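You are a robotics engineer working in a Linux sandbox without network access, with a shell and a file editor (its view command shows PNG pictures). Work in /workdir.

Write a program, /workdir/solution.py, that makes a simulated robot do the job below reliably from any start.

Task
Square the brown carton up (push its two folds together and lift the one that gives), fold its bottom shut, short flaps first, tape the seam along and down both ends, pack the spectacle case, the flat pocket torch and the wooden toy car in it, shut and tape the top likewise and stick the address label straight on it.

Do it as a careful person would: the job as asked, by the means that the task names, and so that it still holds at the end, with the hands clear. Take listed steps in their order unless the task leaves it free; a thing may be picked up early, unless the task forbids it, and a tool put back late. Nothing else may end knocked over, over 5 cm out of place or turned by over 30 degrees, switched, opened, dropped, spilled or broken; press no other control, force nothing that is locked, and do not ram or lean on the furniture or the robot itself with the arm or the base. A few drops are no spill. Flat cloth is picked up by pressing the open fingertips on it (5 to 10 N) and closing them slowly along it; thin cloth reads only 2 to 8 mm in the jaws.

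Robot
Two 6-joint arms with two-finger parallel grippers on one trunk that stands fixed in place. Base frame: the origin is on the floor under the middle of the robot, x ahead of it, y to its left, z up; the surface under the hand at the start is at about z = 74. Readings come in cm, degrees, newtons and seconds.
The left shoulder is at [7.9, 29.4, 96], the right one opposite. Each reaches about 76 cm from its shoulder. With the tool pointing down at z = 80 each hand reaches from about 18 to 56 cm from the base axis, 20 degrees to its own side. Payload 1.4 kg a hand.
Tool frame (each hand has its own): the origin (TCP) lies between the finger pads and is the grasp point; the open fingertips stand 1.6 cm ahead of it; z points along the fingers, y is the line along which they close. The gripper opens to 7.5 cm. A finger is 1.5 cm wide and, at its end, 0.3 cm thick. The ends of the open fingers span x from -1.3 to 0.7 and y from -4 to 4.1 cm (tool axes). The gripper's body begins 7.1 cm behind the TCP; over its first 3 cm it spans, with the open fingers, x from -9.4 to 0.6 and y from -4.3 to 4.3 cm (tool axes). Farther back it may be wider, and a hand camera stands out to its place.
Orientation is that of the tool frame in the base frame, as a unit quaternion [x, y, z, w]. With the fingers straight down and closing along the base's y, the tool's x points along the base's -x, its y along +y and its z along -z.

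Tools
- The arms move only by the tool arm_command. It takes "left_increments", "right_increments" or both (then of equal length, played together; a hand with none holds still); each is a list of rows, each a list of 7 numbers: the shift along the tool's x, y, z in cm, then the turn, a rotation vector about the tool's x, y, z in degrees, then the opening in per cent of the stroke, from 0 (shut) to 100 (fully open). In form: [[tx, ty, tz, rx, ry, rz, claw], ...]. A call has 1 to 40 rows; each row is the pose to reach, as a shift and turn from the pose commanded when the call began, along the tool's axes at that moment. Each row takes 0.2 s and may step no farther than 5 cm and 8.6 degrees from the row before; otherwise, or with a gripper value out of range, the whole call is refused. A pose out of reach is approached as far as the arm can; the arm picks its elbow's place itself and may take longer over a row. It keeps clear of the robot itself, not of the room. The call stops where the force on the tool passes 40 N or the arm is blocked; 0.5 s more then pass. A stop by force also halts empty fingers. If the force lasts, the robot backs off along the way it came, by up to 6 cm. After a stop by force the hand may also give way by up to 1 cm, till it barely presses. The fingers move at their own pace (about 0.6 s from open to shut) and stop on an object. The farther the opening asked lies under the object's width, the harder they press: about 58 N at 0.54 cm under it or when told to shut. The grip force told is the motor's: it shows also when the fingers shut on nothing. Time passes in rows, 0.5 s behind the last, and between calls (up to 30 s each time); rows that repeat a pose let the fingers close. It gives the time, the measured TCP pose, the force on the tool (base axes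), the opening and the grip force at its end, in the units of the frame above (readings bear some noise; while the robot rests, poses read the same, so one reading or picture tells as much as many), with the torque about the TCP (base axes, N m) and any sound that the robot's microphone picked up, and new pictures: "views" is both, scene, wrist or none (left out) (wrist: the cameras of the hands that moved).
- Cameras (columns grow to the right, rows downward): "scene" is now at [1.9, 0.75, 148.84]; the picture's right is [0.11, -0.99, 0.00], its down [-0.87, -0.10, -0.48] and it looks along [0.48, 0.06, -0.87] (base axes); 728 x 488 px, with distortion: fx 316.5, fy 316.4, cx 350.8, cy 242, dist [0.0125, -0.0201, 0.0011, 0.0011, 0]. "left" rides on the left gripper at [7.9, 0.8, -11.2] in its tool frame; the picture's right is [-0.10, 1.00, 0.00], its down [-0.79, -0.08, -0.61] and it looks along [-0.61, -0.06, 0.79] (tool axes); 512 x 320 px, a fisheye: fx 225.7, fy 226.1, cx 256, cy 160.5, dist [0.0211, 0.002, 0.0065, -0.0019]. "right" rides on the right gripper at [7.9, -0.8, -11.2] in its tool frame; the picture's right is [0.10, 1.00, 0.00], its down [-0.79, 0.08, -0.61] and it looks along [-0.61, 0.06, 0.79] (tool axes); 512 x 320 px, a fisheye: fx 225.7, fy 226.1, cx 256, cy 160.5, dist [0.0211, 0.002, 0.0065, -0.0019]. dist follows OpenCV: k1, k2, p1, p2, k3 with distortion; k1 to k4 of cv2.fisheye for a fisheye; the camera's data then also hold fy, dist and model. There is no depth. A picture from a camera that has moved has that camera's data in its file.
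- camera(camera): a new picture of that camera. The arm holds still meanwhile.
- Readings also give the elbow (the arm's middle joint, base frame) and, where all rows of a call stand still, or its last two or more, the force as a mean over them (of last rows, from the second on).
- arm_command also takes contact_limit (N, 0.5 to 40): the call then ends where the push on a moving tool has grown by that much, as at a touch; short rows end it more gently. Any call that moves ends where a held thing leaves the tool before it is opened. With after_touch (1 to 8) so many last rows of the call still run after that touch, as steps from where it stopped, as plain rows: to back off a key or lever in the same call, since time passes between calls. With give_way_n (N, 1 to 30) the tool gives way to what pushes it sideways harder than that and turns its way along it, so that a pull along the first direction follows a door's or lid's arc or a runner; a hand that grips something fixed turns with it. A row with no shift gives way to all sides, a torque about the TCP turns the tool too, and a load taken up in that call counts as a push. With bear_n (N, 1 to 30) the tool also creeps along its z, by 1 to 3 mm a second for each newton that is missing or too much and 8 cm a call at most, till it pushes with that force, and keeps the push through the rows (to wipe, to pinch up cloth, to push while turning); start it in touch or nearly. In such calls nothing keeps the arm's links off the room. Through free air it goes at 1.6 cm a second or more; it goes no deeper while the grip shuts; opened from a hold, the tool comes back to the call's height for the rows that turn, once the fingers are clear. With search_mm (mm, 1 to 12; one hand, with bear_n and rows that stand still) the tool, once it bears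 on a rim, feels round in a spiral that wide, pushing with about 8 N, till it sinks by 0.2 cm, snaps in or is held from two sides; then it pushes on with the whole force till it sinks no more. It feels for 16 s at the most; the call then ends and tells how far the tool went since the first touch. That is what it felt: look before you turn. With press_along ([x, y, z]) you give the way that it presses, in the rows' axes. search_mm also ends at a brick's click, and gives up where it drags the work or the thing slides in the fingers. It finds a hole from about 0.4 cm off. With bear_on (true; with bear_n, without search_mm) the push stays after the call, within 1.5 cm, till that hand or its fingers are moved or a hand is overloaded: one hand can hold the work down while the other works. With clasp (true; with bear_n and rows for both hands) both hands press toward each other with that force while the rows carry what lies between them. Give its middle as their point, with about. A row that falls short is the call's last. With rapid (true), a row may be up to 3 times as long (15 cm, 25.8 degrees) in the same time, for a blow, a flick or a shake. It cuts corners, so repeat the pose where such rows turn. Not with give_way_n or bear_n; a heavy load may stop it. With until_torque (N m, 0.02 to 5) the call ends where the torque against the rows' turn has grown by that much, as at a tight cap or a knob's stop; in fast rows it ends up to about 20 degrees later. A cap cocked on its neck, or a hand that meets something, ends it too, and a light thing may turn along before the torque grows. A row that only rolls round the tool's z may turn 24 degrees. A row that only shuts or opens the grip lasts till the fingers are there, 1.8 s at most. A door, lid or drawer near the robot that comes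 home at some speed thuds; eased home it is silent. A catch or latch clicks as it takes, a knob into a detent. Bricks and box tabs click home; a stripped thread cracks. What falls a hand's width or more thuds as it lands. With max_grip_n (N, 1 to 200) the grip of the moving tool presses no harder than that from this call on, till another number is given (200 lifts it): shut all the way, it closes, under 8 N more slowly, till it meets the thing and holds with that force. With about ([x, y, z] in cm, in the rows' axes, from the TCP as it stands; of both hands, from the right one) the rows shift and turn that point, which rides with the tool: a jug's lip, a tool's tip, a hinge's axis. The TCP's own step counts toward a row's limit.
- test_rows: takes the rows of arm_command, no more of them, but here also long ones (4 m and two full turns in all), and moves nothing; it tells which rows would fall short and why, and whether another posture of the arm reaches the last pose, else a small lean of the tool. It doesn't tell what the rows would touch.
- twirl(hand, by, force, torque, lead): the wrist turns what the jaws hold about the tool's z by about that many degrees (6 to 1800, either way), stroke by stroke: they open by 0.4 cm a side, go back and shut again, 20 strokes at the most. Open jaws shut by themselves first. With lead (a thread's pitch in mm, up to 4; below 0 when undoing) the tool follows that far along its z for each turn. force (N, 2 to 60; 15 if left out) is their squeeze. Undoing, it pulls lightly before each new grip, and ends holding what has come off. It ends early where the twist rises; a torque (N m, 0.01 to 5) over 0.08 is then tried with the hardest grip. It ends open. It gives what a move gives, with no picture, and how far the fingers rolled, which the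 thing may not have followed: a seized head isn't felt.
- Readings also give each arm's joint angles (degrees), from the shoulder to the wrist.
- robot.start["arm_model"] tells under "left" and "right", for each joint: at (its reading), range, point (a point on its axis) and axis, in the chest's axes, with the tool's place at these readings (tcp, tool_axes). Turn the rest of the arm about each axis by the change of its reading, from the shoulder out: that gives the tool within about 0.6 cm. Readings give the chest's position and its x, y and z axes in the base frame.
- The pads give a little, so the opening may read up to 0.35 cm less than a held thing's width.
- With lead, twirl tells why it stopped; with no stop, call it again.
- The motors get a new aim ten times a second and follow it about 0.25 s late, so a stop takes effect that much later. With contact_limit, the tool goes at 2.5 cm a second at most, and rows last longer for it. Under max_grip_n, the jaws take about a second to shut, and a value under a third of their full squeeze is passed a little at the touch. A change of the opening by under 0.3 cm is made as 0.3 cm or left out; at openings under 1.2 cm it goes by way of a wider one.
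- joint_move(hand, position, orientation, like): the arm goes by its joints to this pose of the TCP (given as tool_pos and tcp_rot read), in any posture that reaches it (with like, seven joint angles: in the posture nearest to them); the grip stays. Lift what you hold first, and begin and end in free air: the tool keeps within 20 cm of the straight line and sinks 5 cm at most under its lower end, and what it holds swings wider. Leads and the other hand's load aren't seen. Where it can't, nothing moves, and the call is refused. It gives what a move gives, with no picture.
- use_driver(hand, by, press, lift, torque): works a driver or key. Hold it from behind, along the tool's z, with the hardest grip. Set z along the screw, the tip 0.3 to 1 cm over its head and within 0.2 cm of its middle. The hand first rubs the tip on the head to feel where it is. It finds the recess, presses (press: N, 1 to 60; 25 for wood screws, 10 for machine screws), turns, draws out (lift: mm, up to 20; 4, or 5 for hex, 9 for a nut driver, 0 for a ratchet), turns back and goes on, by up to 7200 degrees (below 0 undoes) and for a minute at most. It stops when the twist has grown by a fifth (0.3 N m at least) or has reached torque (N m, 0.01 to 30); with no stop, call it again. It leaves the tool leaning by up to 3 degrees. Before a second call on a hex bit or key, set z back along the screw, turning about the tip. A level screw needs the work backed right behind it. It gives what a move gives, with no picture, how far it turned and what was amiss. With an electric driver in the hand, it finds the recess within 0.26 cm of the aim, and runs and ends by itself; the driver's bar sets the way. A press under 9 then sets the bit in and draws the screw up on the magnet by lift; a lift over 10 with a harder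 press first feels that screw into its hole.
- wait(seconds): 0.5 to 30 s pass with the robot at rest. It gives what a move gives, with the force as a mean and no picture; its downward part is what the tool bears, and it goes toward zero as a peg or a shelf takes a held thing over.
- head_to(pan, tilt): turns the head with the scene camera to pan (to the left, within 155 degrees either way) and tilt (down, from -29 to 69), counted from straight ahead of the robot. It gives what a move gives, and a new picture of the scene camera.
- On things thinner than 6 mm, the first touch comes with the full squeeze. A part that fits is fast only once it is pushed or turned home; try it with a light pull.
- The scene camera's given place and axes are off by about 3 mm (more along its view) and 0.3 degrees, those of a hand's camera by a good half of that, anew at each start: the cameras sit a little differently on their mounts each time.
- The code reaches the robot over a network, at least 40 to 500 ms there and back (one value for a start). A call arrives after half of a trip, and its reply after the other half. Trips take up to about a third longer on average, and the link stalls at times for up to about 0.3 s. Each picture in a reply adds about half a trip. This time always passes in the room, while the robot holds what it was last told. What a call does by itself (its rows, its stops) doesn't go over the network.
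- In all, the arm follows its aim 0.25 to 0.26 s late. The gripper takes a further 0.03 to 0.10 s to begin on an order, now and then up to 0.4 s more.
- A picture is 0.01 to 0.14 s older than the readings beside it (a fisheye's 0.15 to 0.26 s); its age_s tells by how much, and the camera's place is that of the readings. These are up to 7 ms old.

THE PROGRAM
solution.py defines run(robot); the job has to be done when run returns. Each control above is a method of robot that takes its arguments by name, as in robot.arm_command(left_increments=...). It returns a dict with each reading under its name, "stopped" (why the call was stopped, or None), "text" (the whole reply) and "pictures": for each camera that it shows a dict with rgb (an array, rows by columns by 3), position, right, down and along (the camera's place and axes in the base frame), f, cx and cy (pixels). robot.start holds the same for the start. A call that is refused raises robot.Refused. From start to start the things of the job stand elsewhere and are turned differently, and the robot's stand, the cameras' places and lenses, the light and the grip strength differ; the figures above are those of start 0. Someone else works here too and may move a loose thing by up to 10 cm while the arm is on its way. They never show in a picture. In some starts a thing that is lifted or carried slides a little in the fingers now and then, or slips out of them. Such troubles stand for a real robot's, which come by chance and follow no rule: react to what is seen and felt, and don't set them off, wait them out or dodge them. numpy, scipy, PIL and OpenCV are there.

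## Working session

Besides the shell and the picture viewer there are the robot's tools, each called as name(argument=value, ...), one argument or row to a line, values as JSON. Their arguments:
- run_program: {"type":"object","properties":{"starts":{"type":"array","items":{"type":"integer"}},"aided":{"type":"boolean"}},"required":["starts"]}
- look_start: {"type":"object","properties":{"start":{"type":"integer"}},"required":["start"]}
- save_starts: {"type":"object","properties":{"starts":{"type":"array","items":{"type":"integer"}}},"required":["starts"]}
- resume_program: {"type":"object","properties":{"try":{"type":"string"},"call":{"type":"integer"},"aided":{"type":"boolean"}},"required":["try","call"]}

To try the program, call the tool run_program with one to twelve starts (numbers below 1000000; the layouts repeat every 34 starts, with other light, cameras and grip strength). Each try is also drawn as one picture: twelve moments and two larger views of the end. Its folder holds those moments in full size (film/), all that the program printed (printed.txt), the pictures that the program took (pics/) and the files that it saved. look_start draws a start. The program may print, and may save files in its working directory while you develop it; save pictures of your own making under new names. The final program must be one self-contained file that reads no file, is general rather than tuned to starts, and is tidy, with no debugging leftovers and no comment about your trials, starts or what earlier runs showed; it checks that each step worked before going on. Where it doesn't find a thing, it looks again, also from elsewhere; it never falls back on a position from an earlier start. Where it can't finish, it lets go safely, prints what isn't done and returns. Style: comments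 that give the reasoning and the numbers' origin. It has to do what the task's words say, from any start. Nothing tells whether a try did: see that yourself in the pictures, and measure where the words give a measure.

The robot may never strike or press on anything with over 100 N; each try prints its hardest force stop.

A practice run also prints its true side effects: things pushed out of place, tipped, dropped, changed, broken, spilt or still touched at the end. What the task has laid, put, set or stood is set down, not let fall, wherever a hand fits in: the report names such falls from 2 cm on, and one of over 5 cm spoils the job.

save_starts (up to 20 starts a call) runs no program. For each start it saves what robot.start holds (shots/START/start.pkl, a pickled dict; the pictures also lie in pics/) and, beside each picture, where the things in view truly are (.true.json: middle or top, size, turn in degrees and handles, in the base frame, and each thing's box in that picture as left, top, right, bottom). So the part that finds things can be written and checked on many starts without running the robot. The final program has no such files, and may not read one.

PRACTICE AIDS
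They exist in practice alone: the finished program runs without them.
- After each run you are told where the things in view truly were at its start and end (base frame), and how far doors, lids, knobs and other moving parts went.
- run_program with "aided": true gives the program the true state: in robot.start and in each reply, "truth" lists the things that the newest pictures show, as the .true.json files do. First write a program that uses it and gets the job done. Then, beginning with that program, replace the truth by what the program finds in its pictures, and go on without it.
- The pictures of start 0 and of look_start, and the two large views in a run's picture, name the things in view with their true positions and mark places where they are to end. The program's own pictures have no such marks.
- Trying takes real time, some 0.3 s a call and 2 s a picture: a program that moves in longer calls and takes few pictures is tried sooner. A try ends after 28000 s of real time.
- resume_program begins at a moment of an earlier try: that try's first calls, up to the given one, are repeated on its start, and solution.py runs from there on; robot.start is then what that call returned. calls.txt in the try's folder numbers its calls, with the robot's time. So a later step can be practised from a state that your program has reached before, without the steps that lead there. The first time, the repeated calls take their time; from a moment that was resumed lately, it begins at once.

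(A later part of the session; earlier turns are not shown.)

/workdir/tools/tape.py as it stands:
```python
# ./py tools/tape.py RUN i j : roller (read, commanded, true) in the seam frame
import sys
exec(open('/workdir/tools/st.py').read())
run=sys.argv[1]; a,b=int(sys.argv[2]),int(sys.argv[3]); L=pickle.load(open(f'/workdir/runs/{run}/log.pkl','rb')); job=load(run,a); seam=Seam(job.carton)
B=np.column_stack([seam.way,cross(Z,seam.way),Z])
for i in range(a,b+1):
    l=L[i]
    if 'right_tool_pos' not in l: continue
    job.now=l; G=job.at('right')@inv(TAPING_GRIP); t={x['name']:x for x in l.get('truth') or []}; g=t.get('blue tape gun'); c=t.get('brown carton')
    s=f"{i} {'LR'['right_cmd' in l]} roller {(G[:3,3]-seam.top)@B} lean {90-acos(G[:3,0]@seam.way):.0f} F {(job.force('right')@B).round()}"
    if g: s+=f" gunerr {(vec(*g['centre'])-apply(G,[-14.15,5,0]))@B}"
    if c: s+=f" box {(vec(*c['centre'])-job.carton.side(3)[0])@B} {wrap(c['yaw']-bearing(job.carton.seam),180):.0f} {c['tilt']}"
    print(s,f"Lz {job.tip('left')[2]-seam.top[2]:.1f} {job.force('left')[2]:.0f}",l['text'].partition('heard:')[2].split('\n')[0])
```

View /tmp/m.png

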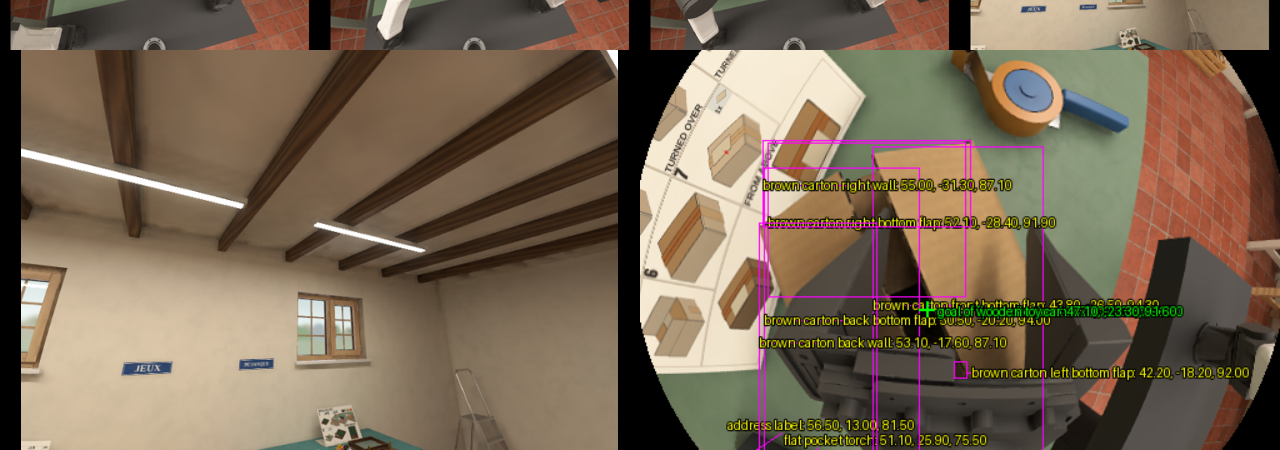

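```bash
cd /workdir
./py tools/tape.py 074_start3 200 226 | cut -c1-150 | sed 's/roller//; s/gunerr/g/; s/  */ /g'; ./py tools/tape.py 074_start3 253 284 | cut -c1-150 | sed 's/roller//; s/gunerr/g/; s/  */ /g' | awk 'NR%1==0' | tail -27
```

```text
200 L [-17.4 2.5 -1.6] lean 18 F [ 4. 2. -6.] g [0.4 0.4 0.3] box [-0.6 0.3 0. ] -0 90 Lz -0.5 14 
201 R [-17.7 0.1 -5.2] lean 8 F [ 3. 2. -5.] g [0.5 0.5 0.1] box [-0.6 0.3 0. ] -0 90 Lz -0.5 15 
202 R [-13.8 -0.4 -5.4] lean 6 F [-5. 0. -4.] g [0.2 0.5 0.1] box [-0.6 0.3 0. ] -0 90 Lz -0.4 15 rip
203 R [-13.9 -0.1 -5.3] lean 8 F [-0. 1. -5.] g [0.3 0.5 0.2] box [-0.6 0.3 0. ] -0 90 Lz -0.4 14 
204 R [-13.8 -0. -2. ] lean 8 F [ 1. 1. -7.] g [0.2 0.4 0.2] box [-0.6 0.3 0.2] -0 90 Lz -0.4 15 
205 R [-13.8 0. -1.5] lean 8 F [-1. 1. -7.] g [0.2 0.5 0.2] box [-0.6 0.3 0. ] -0 90 Lz -0.4 15 
206 R [-13.8 0.1 -1.1] lean 8 F [-2. 1. -5.] g [0.2 0.4 0.2] box [-0.6 0.3 0. ] -0 90 Lz -0.4 14 
207 R [-13.7 0. -0.5] lean 9 F [-5. -0. -1.] g [0.2 0.5 0.2] box [-0.6 0.3 0. ] -0 90 Lz -0.5 14 
208 R [-13.5 -0.1 -0.1] lean 9 F [-2. 1. -3.] g [0.3 0.5 0.1] box [-0.6 0.3 0. ] -0 90 Lz -0.5 15 snap, rip
209 R [-10.6 0.4 0.8] lean 14 F [ 2. 2. -5.] g [0.3 0.4 0.2] box [-0.6 0.3 0. ] -0 90 Lz -0.5 15 
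210 R [-10.4 0.1 0.5] lean 11 F [-2. -0. 5.] g [0.6 0.4 0.3] box [-0.6 0.3 0. ] -0 90 Lz -0.5 14 rip
211 R [-4.6 -0.3 0.6] lean -4 F [-4. -1. 2.] g [0.6 0.3 0.4] box [-0.6 0.3 0. ] -0 90 Lz -0.5 15 rip, rip
212 R [ 0.5 -0.1 0.7] lean -10 F [-3. -1. 1.] g [0.6 0.3 0.3] box [-0.6 0.3 0. ] -0 90 Lz -0.5 16 rip, rip
213 L [ 0.6 -0.1 0.7] lean -10 F [-1. -1. 2.] g [0.6 0.3 0.3] box [-0.6 0.3 0. ] -0 90 Lz 4.4 0 
214 L [ 0.7 -0.1 0.7] lean -10 F [-1. 0. 3.] g [0.6 0.2 0.3] box [-0.6 0.3 0. ] -0 90 Lz 3.9 -1 
215 L [0.8 0. 0.6] lean -10 F [-1. -0. 0.] g [0.6 0.2 0.4] box [-0.5 1.2 0. ] -0 90 Lz -0.0 22 
216 R [ 2.4 -0.2 0.9] lean -24 F [-0. -1. 3.] g [0.7 0.2 0.3] box [-0.5 1.2 0. ] -0 90 Lz -0.0 21 
217 R [ 4.5 -0.2 1.2] lean -38 F [-1. -1. 4.] g [0.7 0.2 0.1] box [-0.5 1.2 0. ] -0 90 Lz -0.0 21 
218 R [ 5.9 -0.2 1.6] lean -52 F [-1. -1. 3.] g [ 0.6 0.4 -0.1] box [-0.5 1.2 0. ] -0 90 Lz -0.0 21 snap, rip
219 R [12.2 0.1 -0.5] lean -48 F [-1. 1. -5.] g [ 0.8 0.4 -0.3] box [-0.6 1.2 0. ] -0 90 Lz -0.0 21 rip
220 R [12.4 -0.2 -0.6] lean -51 F [ 0. -0. -3.] g [ 0.7 0.3 -0.4] box [-0.6 1.2 0. ] -0 90 Lz -0.0 22 
221 R [10. -0.4 -0.5] lean -51 F [ 5. -1. -4.] g [ 1.1 0.3 -0.3] box [-0.6 1.2 0. ] -0 90 Lz -0.0 21 
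222 R [10. -0.3 -0. ] lean -52 F [ 2. 1. -4.] g [ 1.1 0.3 -0.3] box [-0.6 1.2 0. ] -0 90 Lz -0.0 21 
223 R [10.1 -0.2 -4.2] lean -52 F [ 4. -0. -2.] g [ 1. 0.3 -0.3] box [-0.6 1.2 0. ] -0 90 Lz -0.0 21 
224 R [10. -0.3 -4.3] lean -44 F [ 4. 0. -6.] g [ 1.1 0.2 -0.3] box [-0.6 1.2 0. ] -0 90 Lz -0.0 21 snap
225 R [15.9 -0.3 6.3] lean -22 F [-2. 2. -6.] g [1.3 0.2 0. ] box [-0.6 1.2 0. ] -0 90 Lz -0.0 21 
226 L [15.8 -0.3 6.3] lean -22 F [-0. 1. -6.] g [1.3 0.1 0.1] box [-0.6 0.6 0. ] -0 90 Lz 5.2 0 
258 R [-13.5 0. -1. ] lean 8 F [-1. 2. -5.] g [0.2 0.1 0.2] box [-0.4 0.4 0.2] 0 90 Lz -0.4 14 
259 R [-13.5 0. -0.7] lean 8 F [ 1. 2. -7.] g [0.2 0.1 0.2] box [-0.4 0.4 0. ] 0 90 Lz -0.4 14 
260 R [-12.8 -0.2 0.1] lean 9 F [ 1. 2. -5.] g [0.2 0.1 0.3] box [-0.4 0.4 0. ] 0 90 Lz -0.4 14 
261 R [-12.2 -0.1 0.6] lean 10 F [-4. -1. -0.] g [0.2 0.1 0.2] box [-0.4 0.4 0. ] 0 90 Lz -0.4 14 rip
262 R [-9.9 0.5 1. ] lean 15 F [ 2. 2. -6.] g [0.4 0.1 0.2] box [-0.4 0.4 0. ] 0 90 Lz -0.4 14 
263 R [-10.4 0.1 0.5] lean 11 F [-2. -0. 3.] g [0.5 0.1 0.4] box [-0.4 0.4 0. ] 0 90 Lz -0.4 15 rip
264 R [-4.6 -0.3 0.6] lean -4 F [-3. -1. 2.] g [ 0.5 -0. 0.4] box [-0.4 0.4 0. ] 0 90 Lz -0.4 14 
265 R [ 0.5 -0.1 0.7] lean -10 F [-2. -0. 3.] g [ 0.6 -0.1 0.4] box [-0.4 0.4 0. ] 0 90 Lz -0.4 15 snap
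266 L [ 0.6 -0.1 0.7] lean -10 F [-2. 1. 2.] g [ 0.6 -0.1 0.4] box [-0.4 0.4 0. ] 0 90 Lz 4.4 -1 
267 L [ 0.6 -0.1 0.7] lean -10 F [-1. -1. 2.] g [ 0.6 -0.1 0.4] box [-0.4 0.4 0. ] 0 90 Lz 4.4 1 
268 L [ 0.7 -0.1 0.6] lean -10 F [-1. 1. 1.] g [ 0.7 -0.1 0.4] box [-0.4 1.2 0. ] 0 90 Lz -0.2 24 
269 R [ 2.8 -0.2 0.8] lean -24 F [-1. -1. 2.] g [ 0.7 -0.1 0.3] box [-0.5 1.3 0. ] 0 90 Lz -0.2 23 
270 R [ 4.7 -0.2 1.1] lean -38 F [1. 0. 4.] g [ 0.7 -0. 0.2] box [-0.5 1.3 0. ] 0 90 Lz -0.2 22 
271 R [ 6.2 -0. 1.6] lean -52 F [-0. 1. 2.] g [ 0.6 0.1 -0. ] box [-0.4 1.4 0. ] 0 90 Lz -0.2 23 
272 R [12.6 0.2 -0.5] lean -48 F [-1. 2. -4.] g [ 0.8 -0.1 -0.3] box [-0.4 1.4 0. ] 0 90 Lz -0.2 23 
273 R [12.8 -0.2 -0.6] lean -51 F [-2. 0. -5.] g [ 0.7 0. -0.3] box [-0.4 1.4 0. ] 0 90 Lz -0.2 22 
274 R [10.2 -0.3 -0.6] lean -51 F [ 6. -2. -5.] g [ 1.1 -0. -0.3] box [-0.4 1.4 0. ] 0 90 Lz -0.2 23 
275 R [10.2 -0.1 -0.3] lean -52 F [ 4. 0. -5.] g [ 1.1 -0.1 -0.4] box [-0.4 1.4 0. ] 0 90 Lz -0.2 22 
276 R [10.3 -0.2 -4.5] lean -52 F [ 3. -0. -2.] g [ 1. 0. -0.2] box [-0.4 1.4 0. ] 0 90 Lz -0.2 22 
277 R [10.2 -0.3 -4.5] lean -44 F [ 3. -2. -4.] g [ 1.1 -0. -0.2] box [-0.5 1.3 0. ] 0 90 Lz -0.2 22 
278 R [10.3 -0.2 -4.5] lean -38 F [ 3. -2. -7.] g [ 1.3 -0.1 -0.2] box [-0.5 1.3 0. ] 0 90 Lz -0.2 23 
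279 R [10.5 -0.3 -4.6] lean -31 F [ 2. 2. -6.] g [ 1.2 -0.2 -0.1] box [-0.6 1.3 0. ] 1 90 Lz -0.2 22 
280 R [10.7 -0.5 -4.5] lean -25 F [ 7. 0. -4.] g [ 1.4 -0.2 -0. ] box [-0.6 1.3 0. ] 1 90 Lz -0.2 23 
281 R [10.8 -0.7 -4.2] lean -19 F [ 4. 1. -6.] g [ 1.4 -0.2 0.2] box [-0.6 1.3 0. ] 1 90 Lz -0.2 22 
282 R [11. -0.8 -4. ] lean -13 F [ 6. 1. -4.] g [ 1.4 -0.2 0.3] box [-0.6 1.3 0. ] 1 90 Lz -0.2 22 
283 R [11.2 -1. -3.7] lean -7 F [ 5. 2. -3.] g [ 1.4 -0.2 0.3] box [-0.6 1.3 0. ] 1 90 Lz -0.2 22 
284 R [15.8 -0.2 6.4] lean -5 F [ 0. 2. -7.] g [ 1.3 -0.3 0.3] box [-0.6 1.3 0. ] 1 90 Lz -0.2 22 
```

```bash
cd /workdir && wc -l src/*.py && cat src/steps4.py
```

```text
   305 src/arms.py
    38 src/base0.py
   132 src/dbg.py
   135 src/dev.py
    22 src/e1.py
    39 src/e10.py
    50 src/e11.py
    48 src/e12.py
    58 src/e13.py
    36 src/e14.py
    45 src/e15.py
    53 src/e16.py
    57 src/e17.py
    50 src/e18.py
    47 src/e19.py
    12 src/e2.py
    54 src/e20.py
    38 src/e21.py
    47 src/e22.py
    64 src/e23.py
    59 src/e24.py
    49 src/e25.py
    40 src/e26.py
    29 src/e3.py
     4 src/e30.py
     8 src/e31.py
     5 src/e32.py
     5 src/e33.py
     6 src/e34.py
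    25 src/e35.py
    20 src/e4.py
     7 src/e40.py
     9 src/e41.py
    34 src/e42.py
     3 src/e43.py
     8 src/e44.py
     4 src/e45.py
     3 src/e46.py
    12 src/e47.py
    26 src/e5.py
    29 src/e6.py
    17 src/e7.py
    21 src/e8.py
    30 src/e9.py
   233 src/geo.py
   169 src/model.py
   250 src/see.py
   132 src/steps1.py
   235 src/steps2.py
   421 src/steps3.py
   330 src/steps4.py
   183 src/steps5.py
   109 src/steps6.py
    34 src/x.py
  3879 total


# ---------------------------------------------------------------- shutting an end
LONG_REST = 41  # where the long flaps spring back to
KEPT = 0.57  # the share of a bend that a crease keeps if it has lasted 10 s


def iron(p, azimuth, steeper=0):
    """Finger ends at p, pointing down so far that the fingers' slanted edge lies level for 11 cm behind them."""
    return pointing(p, 54 + steeper, azimuth, 180)


@again_if_missed
def bend_short_flap(job, k):
    """Takes a short flap by its edge and bends it in as far as the hand fits between the long flaps.

    A push could not begin this: the finger ends slide on the flaps from about 8 degrees on, and the soft tube shears away.
    """
    carton = job.carton

    def way(last, *choice):
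        held = [carton.hinge(k, share * last) @ pinch(*choice, reach=7.2) for share in (0, 0.3, 0.55, 0.8, 1)]
        return [shifted(held[0], 4.5 * Z)] + held

    plan = feasible(job.choose("right", way, [(55, 50, 45), (-3, -1.5, 0, 1.5, 3), range(-50, 51, 10), (1, -1)], enough=2.0,
                               opening=[OPEN] * 2 + [0.4] * 4, skip=["carton"], work=[carton.but(shear=90).blocks(held=k)] * 6,
                               cost=lambda last, along, slant, flip: 0.1 * (55 - last) + 0.004 * abs(slant)), "bend a short flap")
    grasp_flap(job, "right", OPEN, plan.way[:2])
    job.move("right", *plan.way[2:], step=1.2, turn=4)
    job.call("wait", seconds=10)
    job.move("right", *plan.way[4:2:-1], step=1.2, turn=5)
    job.put_carton(carton.folded(k, KEPT * plan.choice[0]))
    off_flap(job, "right", k)


@again_if_missed
def iron_short_flap(job, k, last):
    """Presses straight down on the bent flap's edge, which needs no second hand. Down between the walls, the
    flap squares the tube. The finger ends point to the right flap's crease, so that one can be pressed past level."""
    carton, first = job.carton.but(shear=90), job.carton.upper[k]
    # The flap's angle, how far the finger ends are past its edge and over it, and the force.
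    stages = [(first, 3.8, 2.5, 0), (first, 3.8, -0.4, 0), (50, 3.5, -0.4, 3), (70, 2.8, -0.4, 5), (88, 2.2 + k, -0.4, 6)]
    tips = [carton.on_flap(k, angle, FLAP) + past * carton.seam + up * Z for angle, past, up, _ in stages]
    tips.append(carton.on_flap(k, last, 6.2) if k == 0 else tips[-1])

    def way(swing, steeper):
        return [iron(p, bearing(carton.seam) + swing, steeper * share) for p, share in zip(tips, (0, 0, 0, 0, 0.3, 1))]

    plan = feasible(job.choose("right", way, [(0, -8, 8), (5, 10) if k else (12, 18)], opening=0, skip=["carton"],
                               work=[carton.blocks(held=k)] * 6, cost=lambda swing, _: 0.05 * abs(swing)), "press a short flap")
    arrive(job, "right", 0, plan.way[0])
    job.move("right", *[loaded("right", job.ahead("right", T), (-stage[3] * Z, apply(T, TIP)))
                        for T, stage in zip(plan.way[1:], stages[1:] + stages[-1:])], step=1.2)
    job.call("wait", seconds=10)
    job.move("right", *plan.way[4::-1], step=1.5)
    job.put_carton(carton.folded(k, KEPT * last))


@again_if_missed
def pinch_long_flap(job, k):
    """Takes a long flap near its left end, from along its crease, and gives the hand's pose for any angle of it."""
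    carton, toward = job.carton, (1 if k == 1 else -1)
    first = carton.upper[k]

    def held(angle, slant, flip):
        return carton.hinge(k, angle) @ pinch(8.7 * toward, -slant * toward, flip, 5.5)

    def way(*choice):
        return [drawn_back(held(first, *choice), 5.5)] + [held(angle, *choice) for angle in (first, 30, 62, 78)]

    shut = carton.folded(0, 90).folded(2, 90)
    work = [shut.blocks()] * 2 + [shut.blocks(held=k)] * 2 + [[]]
    plan = feasible(job.choose("left", way, [(90, 80, 70, 60, 50), (1, -1)], opening=[5, 5, 1, 1, 1], skip=["carton"],
                               work=work, mates=[job.body("right")] * 5, cost=lambda slant, flip: 0.1 * (90 - slant)),
                    "take a long flap", -2)
    grasp_flap(job, "left", 5.5, plan.way[:2])
    return lambda angle: held(angle, *plan.choice)


def spread_near_flap(job):
    """The right hand bends its flap out of the way and leaves it."""
    grip = inv(job.carton.hinge(3)) @ job.aim["right"]
    job.move("right", *[job.carton.hinge(3, SPREAD * share) @ grip for share in (0.5, 1)], step=1.2, turn=5, hold=8)
    job.put_carton(job.carton.folded(3, 0.45 * SPREAD))
    job.move("right", job.carton.hinge(3) @ grip, step=1.2, turn=5)
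    off_flap(job, "right", 3)


def hold_short_flaps(job, held):
    """Lays the slanted edge of the right hand's fingers across both short flaps and presses them level.

    Left as they spring back, they would jam the first long flap.
    """
    carton = job.carton
    level = carton.middle + (HEIGHT / 2 - 0.1) * Z

    def way(swing, lean, aside):
        edge = level - aside * carton.across
        forward = heading(bearing(carton.seam) + swing)
        T = turned(iron(edge + 5.6 * forward, bearing(forward)), carton.seam, lean, edge)
        # The left flap stands higher, and the heel of the fingers must not come down in front of its edge.
        return [shifted(T, up * Z - back * forward) for up, back in ((11, 2), (5.5, 2), (3.7, 0), (0, 0))]

    work = [carton.blocks()] + [carton.folded(0, 120).folded(2, 120).folded(1, a).blocks() for a in (0, 0, 20)]
    plan = feasible(job.choose("right", way, [(0, 8, 16), (0, 10, 20), (0, 1, 2, 3)], opening=0, skip=["carton"], work=work,
                               mates=job.shapes("left", [held(32)] * 4), cost=lambda swing, lean, aside: 0.02 * (swing + lean)),
                    "hold the short flaps")
    job.opening["right"] = 0
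    job.travel("right", plan.way[0])
    *down, low = [job.ahead("right", T) for T in plan.way[1:]]
    job.move("right", *down, loaded("right", low, (-7 * Z, level)), step=1.2, hold=2)
    return plan.way[0]


def finish_long_flap(job, k, held, start):
    """Folds as far as the finger under the flap allows, and waits there: a crease keeps more of a bend that lasts."""
    job.move("left", *[held(a) for a in np.linspace(start, 79, 6)[1:]], step=1.2, turn=4)
    job.call("wait", seconds=10)
    job.move("left", held(60), held(LONG_REST), step=1.2, turn=5)
    job.put_carton(job.carton.folded(k, LONG_REST))
    steer(job, "left")
    job.jaws("left", 3)
    job.move("left", drawn_back(job.aim["left"], 6), step=1.5)
    see_again(job)


@again_if_missed
def iron_long_flaps(job):
    """Presses both long flaps level for a while, so that they stay far enough in for the finger ends of one hand.

    Open and turned by 15 degrees to the seam, the slanted edges of the fingers reach 5 cm to either side of it.
    The far flap, which the short ones push on, stands a little farther out.
    """
    carton = job.carton
    level = carton.middle + (HEIGHT / 2 + CARD) * Z + 0.4 * carton.across

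    def way(swing, along):
        forward = heading(bearing(carton.seam) + swing)
        return [iron(level + along * carton.seam + 5.3 * forward + up * Z, bearing(forward)) for up in (8.2, 6.5, 3.5, 0.1)]

    plan = feasible(job.choose("right", way, [(-22, -18, -15, -12, 12, 15, 18), (-3, 0, 3)], opening=OPEN, skip=["carton"], enough=1.0,
                               cost=lambda swing, along: 0.03 * abs(along) - 0.06 * abs(swing)), "press the long flaps")
    arrive(job, "right", OPEN, plan.way[0])
    job.move("right", *[loaded("right", job.ahead("right", T), (-force * Z, T[:3, 3] + level - plan.way[-1][:3, 3]))
                        for T, force in zip(plan.way[1:], (0, 6, 16))], step=1.2)
    job.call("wait", seconds=12)
    job.move("right", *plan.way[::-1], step=1.5)
    job.put_carton(carton.folded(1, 48).folded(3, 48))
    see_again(job)


def looks_shut(job):
    """A far flap that stands up leaves the dark inside in view, and a near one juts out beyond the carton's end."""
    carton, sight = see_again(job), job.look()
    body, card = sight.draw(carton.panels()) > 0, sight.mask("card")
    inside = sight.draw([prism(carton.T @ pose(2.2 * Y), oblong(6.5, 3.4), *[HEIGHT / 2 + CARD] * 2)]) > 0
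    inside &= ~sight.behind(job.body("left"), 0.2)
    dark = sight.light < np.percentile(sight.light[card & body], 80) - 1.0
    beyond = sight.draw([apply(carton.hinge(3, 48), [[x, 0, z] for x in (0, LENGTH / 2) for z in (0, FLAP)])]) > 0
    beyond &= ~grown(body, 4)
    if TRACE: print("   dark", (dark & inside).sum(), inside.sum(), "jut", (card & beyond).sum(), beyond.sum())
    return (dark & inside).sum() <= 0.25 * inside.sum() and (card & beyond).sum() <= 0.4 * beyond.sum()


@again_if_missed
def press_long_flaps(job):
    """Presses the long flaps down with a finger on each, near their left ends, and stays there."""
    carton = job.carton
    shut = carton.but(upper=None)
    top = carton.middle + (HEIGHT / 2 + CARD) * Z - 7 * carton.seam
    plan = feasible(job.choose("left", lambda pitch: [pointing(top + up * Z, pitch, bearing(carton.seam)) for up in (7.5, 0)],
                               [(25, 35, 45, 55)], cost=lambda pitch: 0.02 * abs(pitch - 38), opening=OPEN, skip=["carton"],
                               work=[carton.blocks(), shut.blocks()]), "press the long flaps")
    arrive(job, "left", OPEN, plan.way[0])
    job.settle({"left": plan.way[0]}, turn=True)
    low = job.ahead("left", plan.way[1])
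    job.move("left", low, loaded("left", low, (-16 * Z, top)), step=1, hold=2)
    # Nearer to the seam the fingers have more lever on the flaps.
    job.opening["left"] = 3
    job.move("left", loaded("left", low, (-14 * Z, top)), hold=4)
    job.put_carton(shut)
    if job.tip("left")[2] > top[2] + 1.6 or not looks_shut(job):
        job.move("left", low, plan.way[0], step=1.5)
        job.put_carton(carton)
        see_again(job)
        raise Missed("the long flaps do not go down")


def shut_end(job):
    """Short flaps, then long flaps."""
    # The goods leave room for a flap to go 16 degrees past level.
    for k, last in ((0, 106 if job.carton.lower is None else 115), (2, 88)):
        bend_short_flap(job, k)
        see_again(job, 8)
        iron_short_flap(job, k, last)
        see_again(job)
    take_near_flap(job, [at_bench(job, job.carton, 90)])
    steer(job, "right")
    held = pinch_long_flap(job, 1)
    spread_near_flap(job)
    see_again(job)
    above = hold_short_flaps(job, held)
    job.move("left", held(15), held(32), step=1.2, turn=4)
    job.move("right", above, step=2)
    job.put_carton(job.carton.folded(0, 88).folded(2, 88))
    job.park("right")
    finish_long_flap(job, 1, held, 32)
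    finish_long_flap(job, 3, pinch_long_flap(job, 3), job.carton.upper[3])
    job.park("left")
    iron_long_flaps(job)


# ---------------------------------------------------------------- taping
END = LENGTH / 2 + CARD + ROLLER  # from the carton's middle to the roller on an end wall
TAIL = 5.0  # the tape goes this far down the ends, as on the leaflet


class Seam:
    """The roller's place is given by how far it is along the seam, from the middle toward the left end, and how high
    over the top. The gun hangs nose down and leans back by so many degrees."""

    def __init__(self, carton):
        self.top, self.way = carton.middle + (HEIGHT / 2 + CARD) * Z, -carton.seam

    def hand(self, along, height, lean, forward=0.0, down=0.0):
        """The command for that pose of the gun, with these pushes (N) at the roller."""
        nose = self.way * sin(lean) - Z * cos(lean)
        G = pose(self.top + along * self.way + height * Z, frame(cross(Z, self.way), x=nose))
        return loaded("right", G @ TAPING_GRIP, (forward * self.way - down * Z, G[:3, 3]), (GUN_WEIGHT * Z, apply(G, GUN_MIDDLE)))

    def roller(self, job):
        p = (job.at("right") @ inv(TAPING_GRIP))[:3, 3] - self.top
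        return p @ self.way, p[2]


def pin_plan(job, seam, lean):
    """The left finger ends on the far long flap, clear of the gun's way over the left half."""
    run = [(1, ROLLER, -10), (5, ROLLER, -25), (8, ROLLER, lean), (END + 1, 0, lean), (END, -TAIL, lean), (END + 5, -TAIL, lean + 20)]
    mates = job.shapes("right", [seam.hand(*stage) for stage in run])
    carton = job.carton

    def way(along, pitch, azimuth, roll):
        return [pointing(seam.top + along * seam.way + 5.5 * carton.across, pitch, azimuth, roll)] * len(run)

    return feasible(job.choose("left", way, [(-2, 2, 4, 6, 9), (20, 27, 35), range(-125, -39, 15), (0, -45, 45, -90, 90)],
                               cost=lambda along, pitch, azimuth, roll: 0.003 * abs(roll) + 0.02 * abs(along - 3) + 0.04 * (35 - pitch), opening=0,
                               skip=["carton"], work=[carton.blocks()] * len(run), mates=mates), "hold the carton for the tape", -2)


def draw_tape(job):
    """Up the right end, along the seam and down the left end, where the blade cuts the tape.

    Tells whether it sounded like one strip: the tape rips as it is laid and snaps where a strip ends.
    """
    seam = Seam(job.carton)
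    stages = [(8, ROLLER), (END, -1), (END, -TAIL)]
    lean = next((a for a in (-52, -49, -46) if all(solve("right", seam.hand(*s, a, -2.5))[1] > 3 for s in stages)), -44)
    pin = pin_plan(job, seam, lean).way[0]

    def go(*stages, step=0.6, **options):
        job.move("right", *[seam.hand(*stage) for stage in stages], step=step, turn=3, **options)
        if TRACE: print("   go", np.round(stages[-1], 1), np.round(seam.roller(job), 1), true_roller(job, seam), job.now["text"].partition("heard:")[2].split("\n")[0])
        return seam.roller(job)

    # The wrist gives 1.4 cm a newton along the seam, so a push finds the wall wherever it exactly is. The tape
    # needs about 3 N to stick.
    job.travel("right", seam.hand(-END - 5, -TAIL - 0.5, 8), step=2.5, turn=5)
    job.heard.clear()
    wall = go((-END, -TAIL - 0.5, 8, 3), step=1, hold=2)[0]
    wall = go((wall, -TAIL - 0.5, 8, 4), hold=1)[0]
    go((wall, -2, 8, 4))
    begun = "rip" in job.heard
    for height in np.arange(-1.6, 3.7, 0.4):
        if go((wall, height, 8, 3.5))[0] > wall + 1.5:
            break
    else:
        raise Failed("the roller did not get over the carton's edge")
    # The strip ends if the roller goes on for more than about 3 cm round the edge without pressing.
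    level = go((wall + 1.8, height, 8, 0, 5), hold=2)[1]
    level = go((wall + 4, level, 6, 0, 5), (-4, level, -3, 0, 5))[1]
    level = go((1, level, -10, 0, 5))[1]
    # Half the seam holds the flaps, so the left hand can make way.
    job.move("left", shifted(job.at("left"), 2 * Z + 2 * seam.way), shifted(job.at("left"), 5 * Z + 6 * seam.way))
    job.opening["left"] = 0
    job.travel("left", shifted(pin, 4 * Z))
    job.move("left", loaded("left", job.ahead("left", pin), (-16 * Z, apply(pin, TIP))), step=1, hold=2)
    # The roller is up to 2 cm from where it reads, and that changes with the lean. So the gun takes the lean for
    # the end wall while it still feels the top.
    end = END + np.clip(wall + END, -1.5, 1.5)
    for along, tilt in ((4, -24), (6, -38), (7.5, lean)):
        level = go((end - END + along, level, tilt, 0, 5))[1]
    under = level - ROLLER
    go((end - 0.5, level, lean, 0, 5.5), step=0.4)
    go((end + 1, under - 1, lean))
    end = go((end - 1.5, under - 1, lean, -3), hold=2)[0]
    go((end, under - 0.7, lean, -4.5), hold=2)
    go((end, under - TAIL, lean, -4))
    whole = begun and "snap" not in job.heard
    job.heard.clear()
    for tilt in range(lean + 8, -5, 6):
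        go((end, under - TAIL, tilt, -3.5))
        if "snap" in job.heard:
            break
    go((end + 6, under - TAIL, tilt), (end + 6, 6, tilt / 2), step=1.5)
    job.move("left", shifted(job.at("left"), 5 * Z))
    return whole and "snap" in job.heard


def tape_shows(job):
    """Whether the head sees tape on every centimetre of the seam and of the first 3 cm down the left end."""
    carton, sight = job.carton, job.look()
    top = carton.middle + (HEIGHT / 2 + CARD) * Z
    spots = [top + along * carton.seam for along in range(-10, 11)]
    spots += [top - (LENGTH / 2 + CARD) * carton.seam - down * Z for down in (0, 1, 2, 3)]
    px = sight.project([[p + aside * carton.across for aside in (-1, 0, 1)] for p in spots]).round().astype(int)
    return bool(sight.mask("tape")[px[..., 1], px[..., 0]].any(1).all())


def tape_seam(job):
    """Tapes the folded end while the left hand holds it shut, and goes over it again if the strip has a gap."""
    for _ in range(3):
        take_gun(job, lambda place: TAPING_GRIP)
        press_long_flaps(job)
        whole = draw_tape(job)
        set_down(job, "tape gun", "right", TAPING_GRIP, job.gun_spot)
        job.park("left")
        see_again(job)
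        if whole and tape_shows(job):
            return
    raise Failed("the tape does not cover the seam")
```

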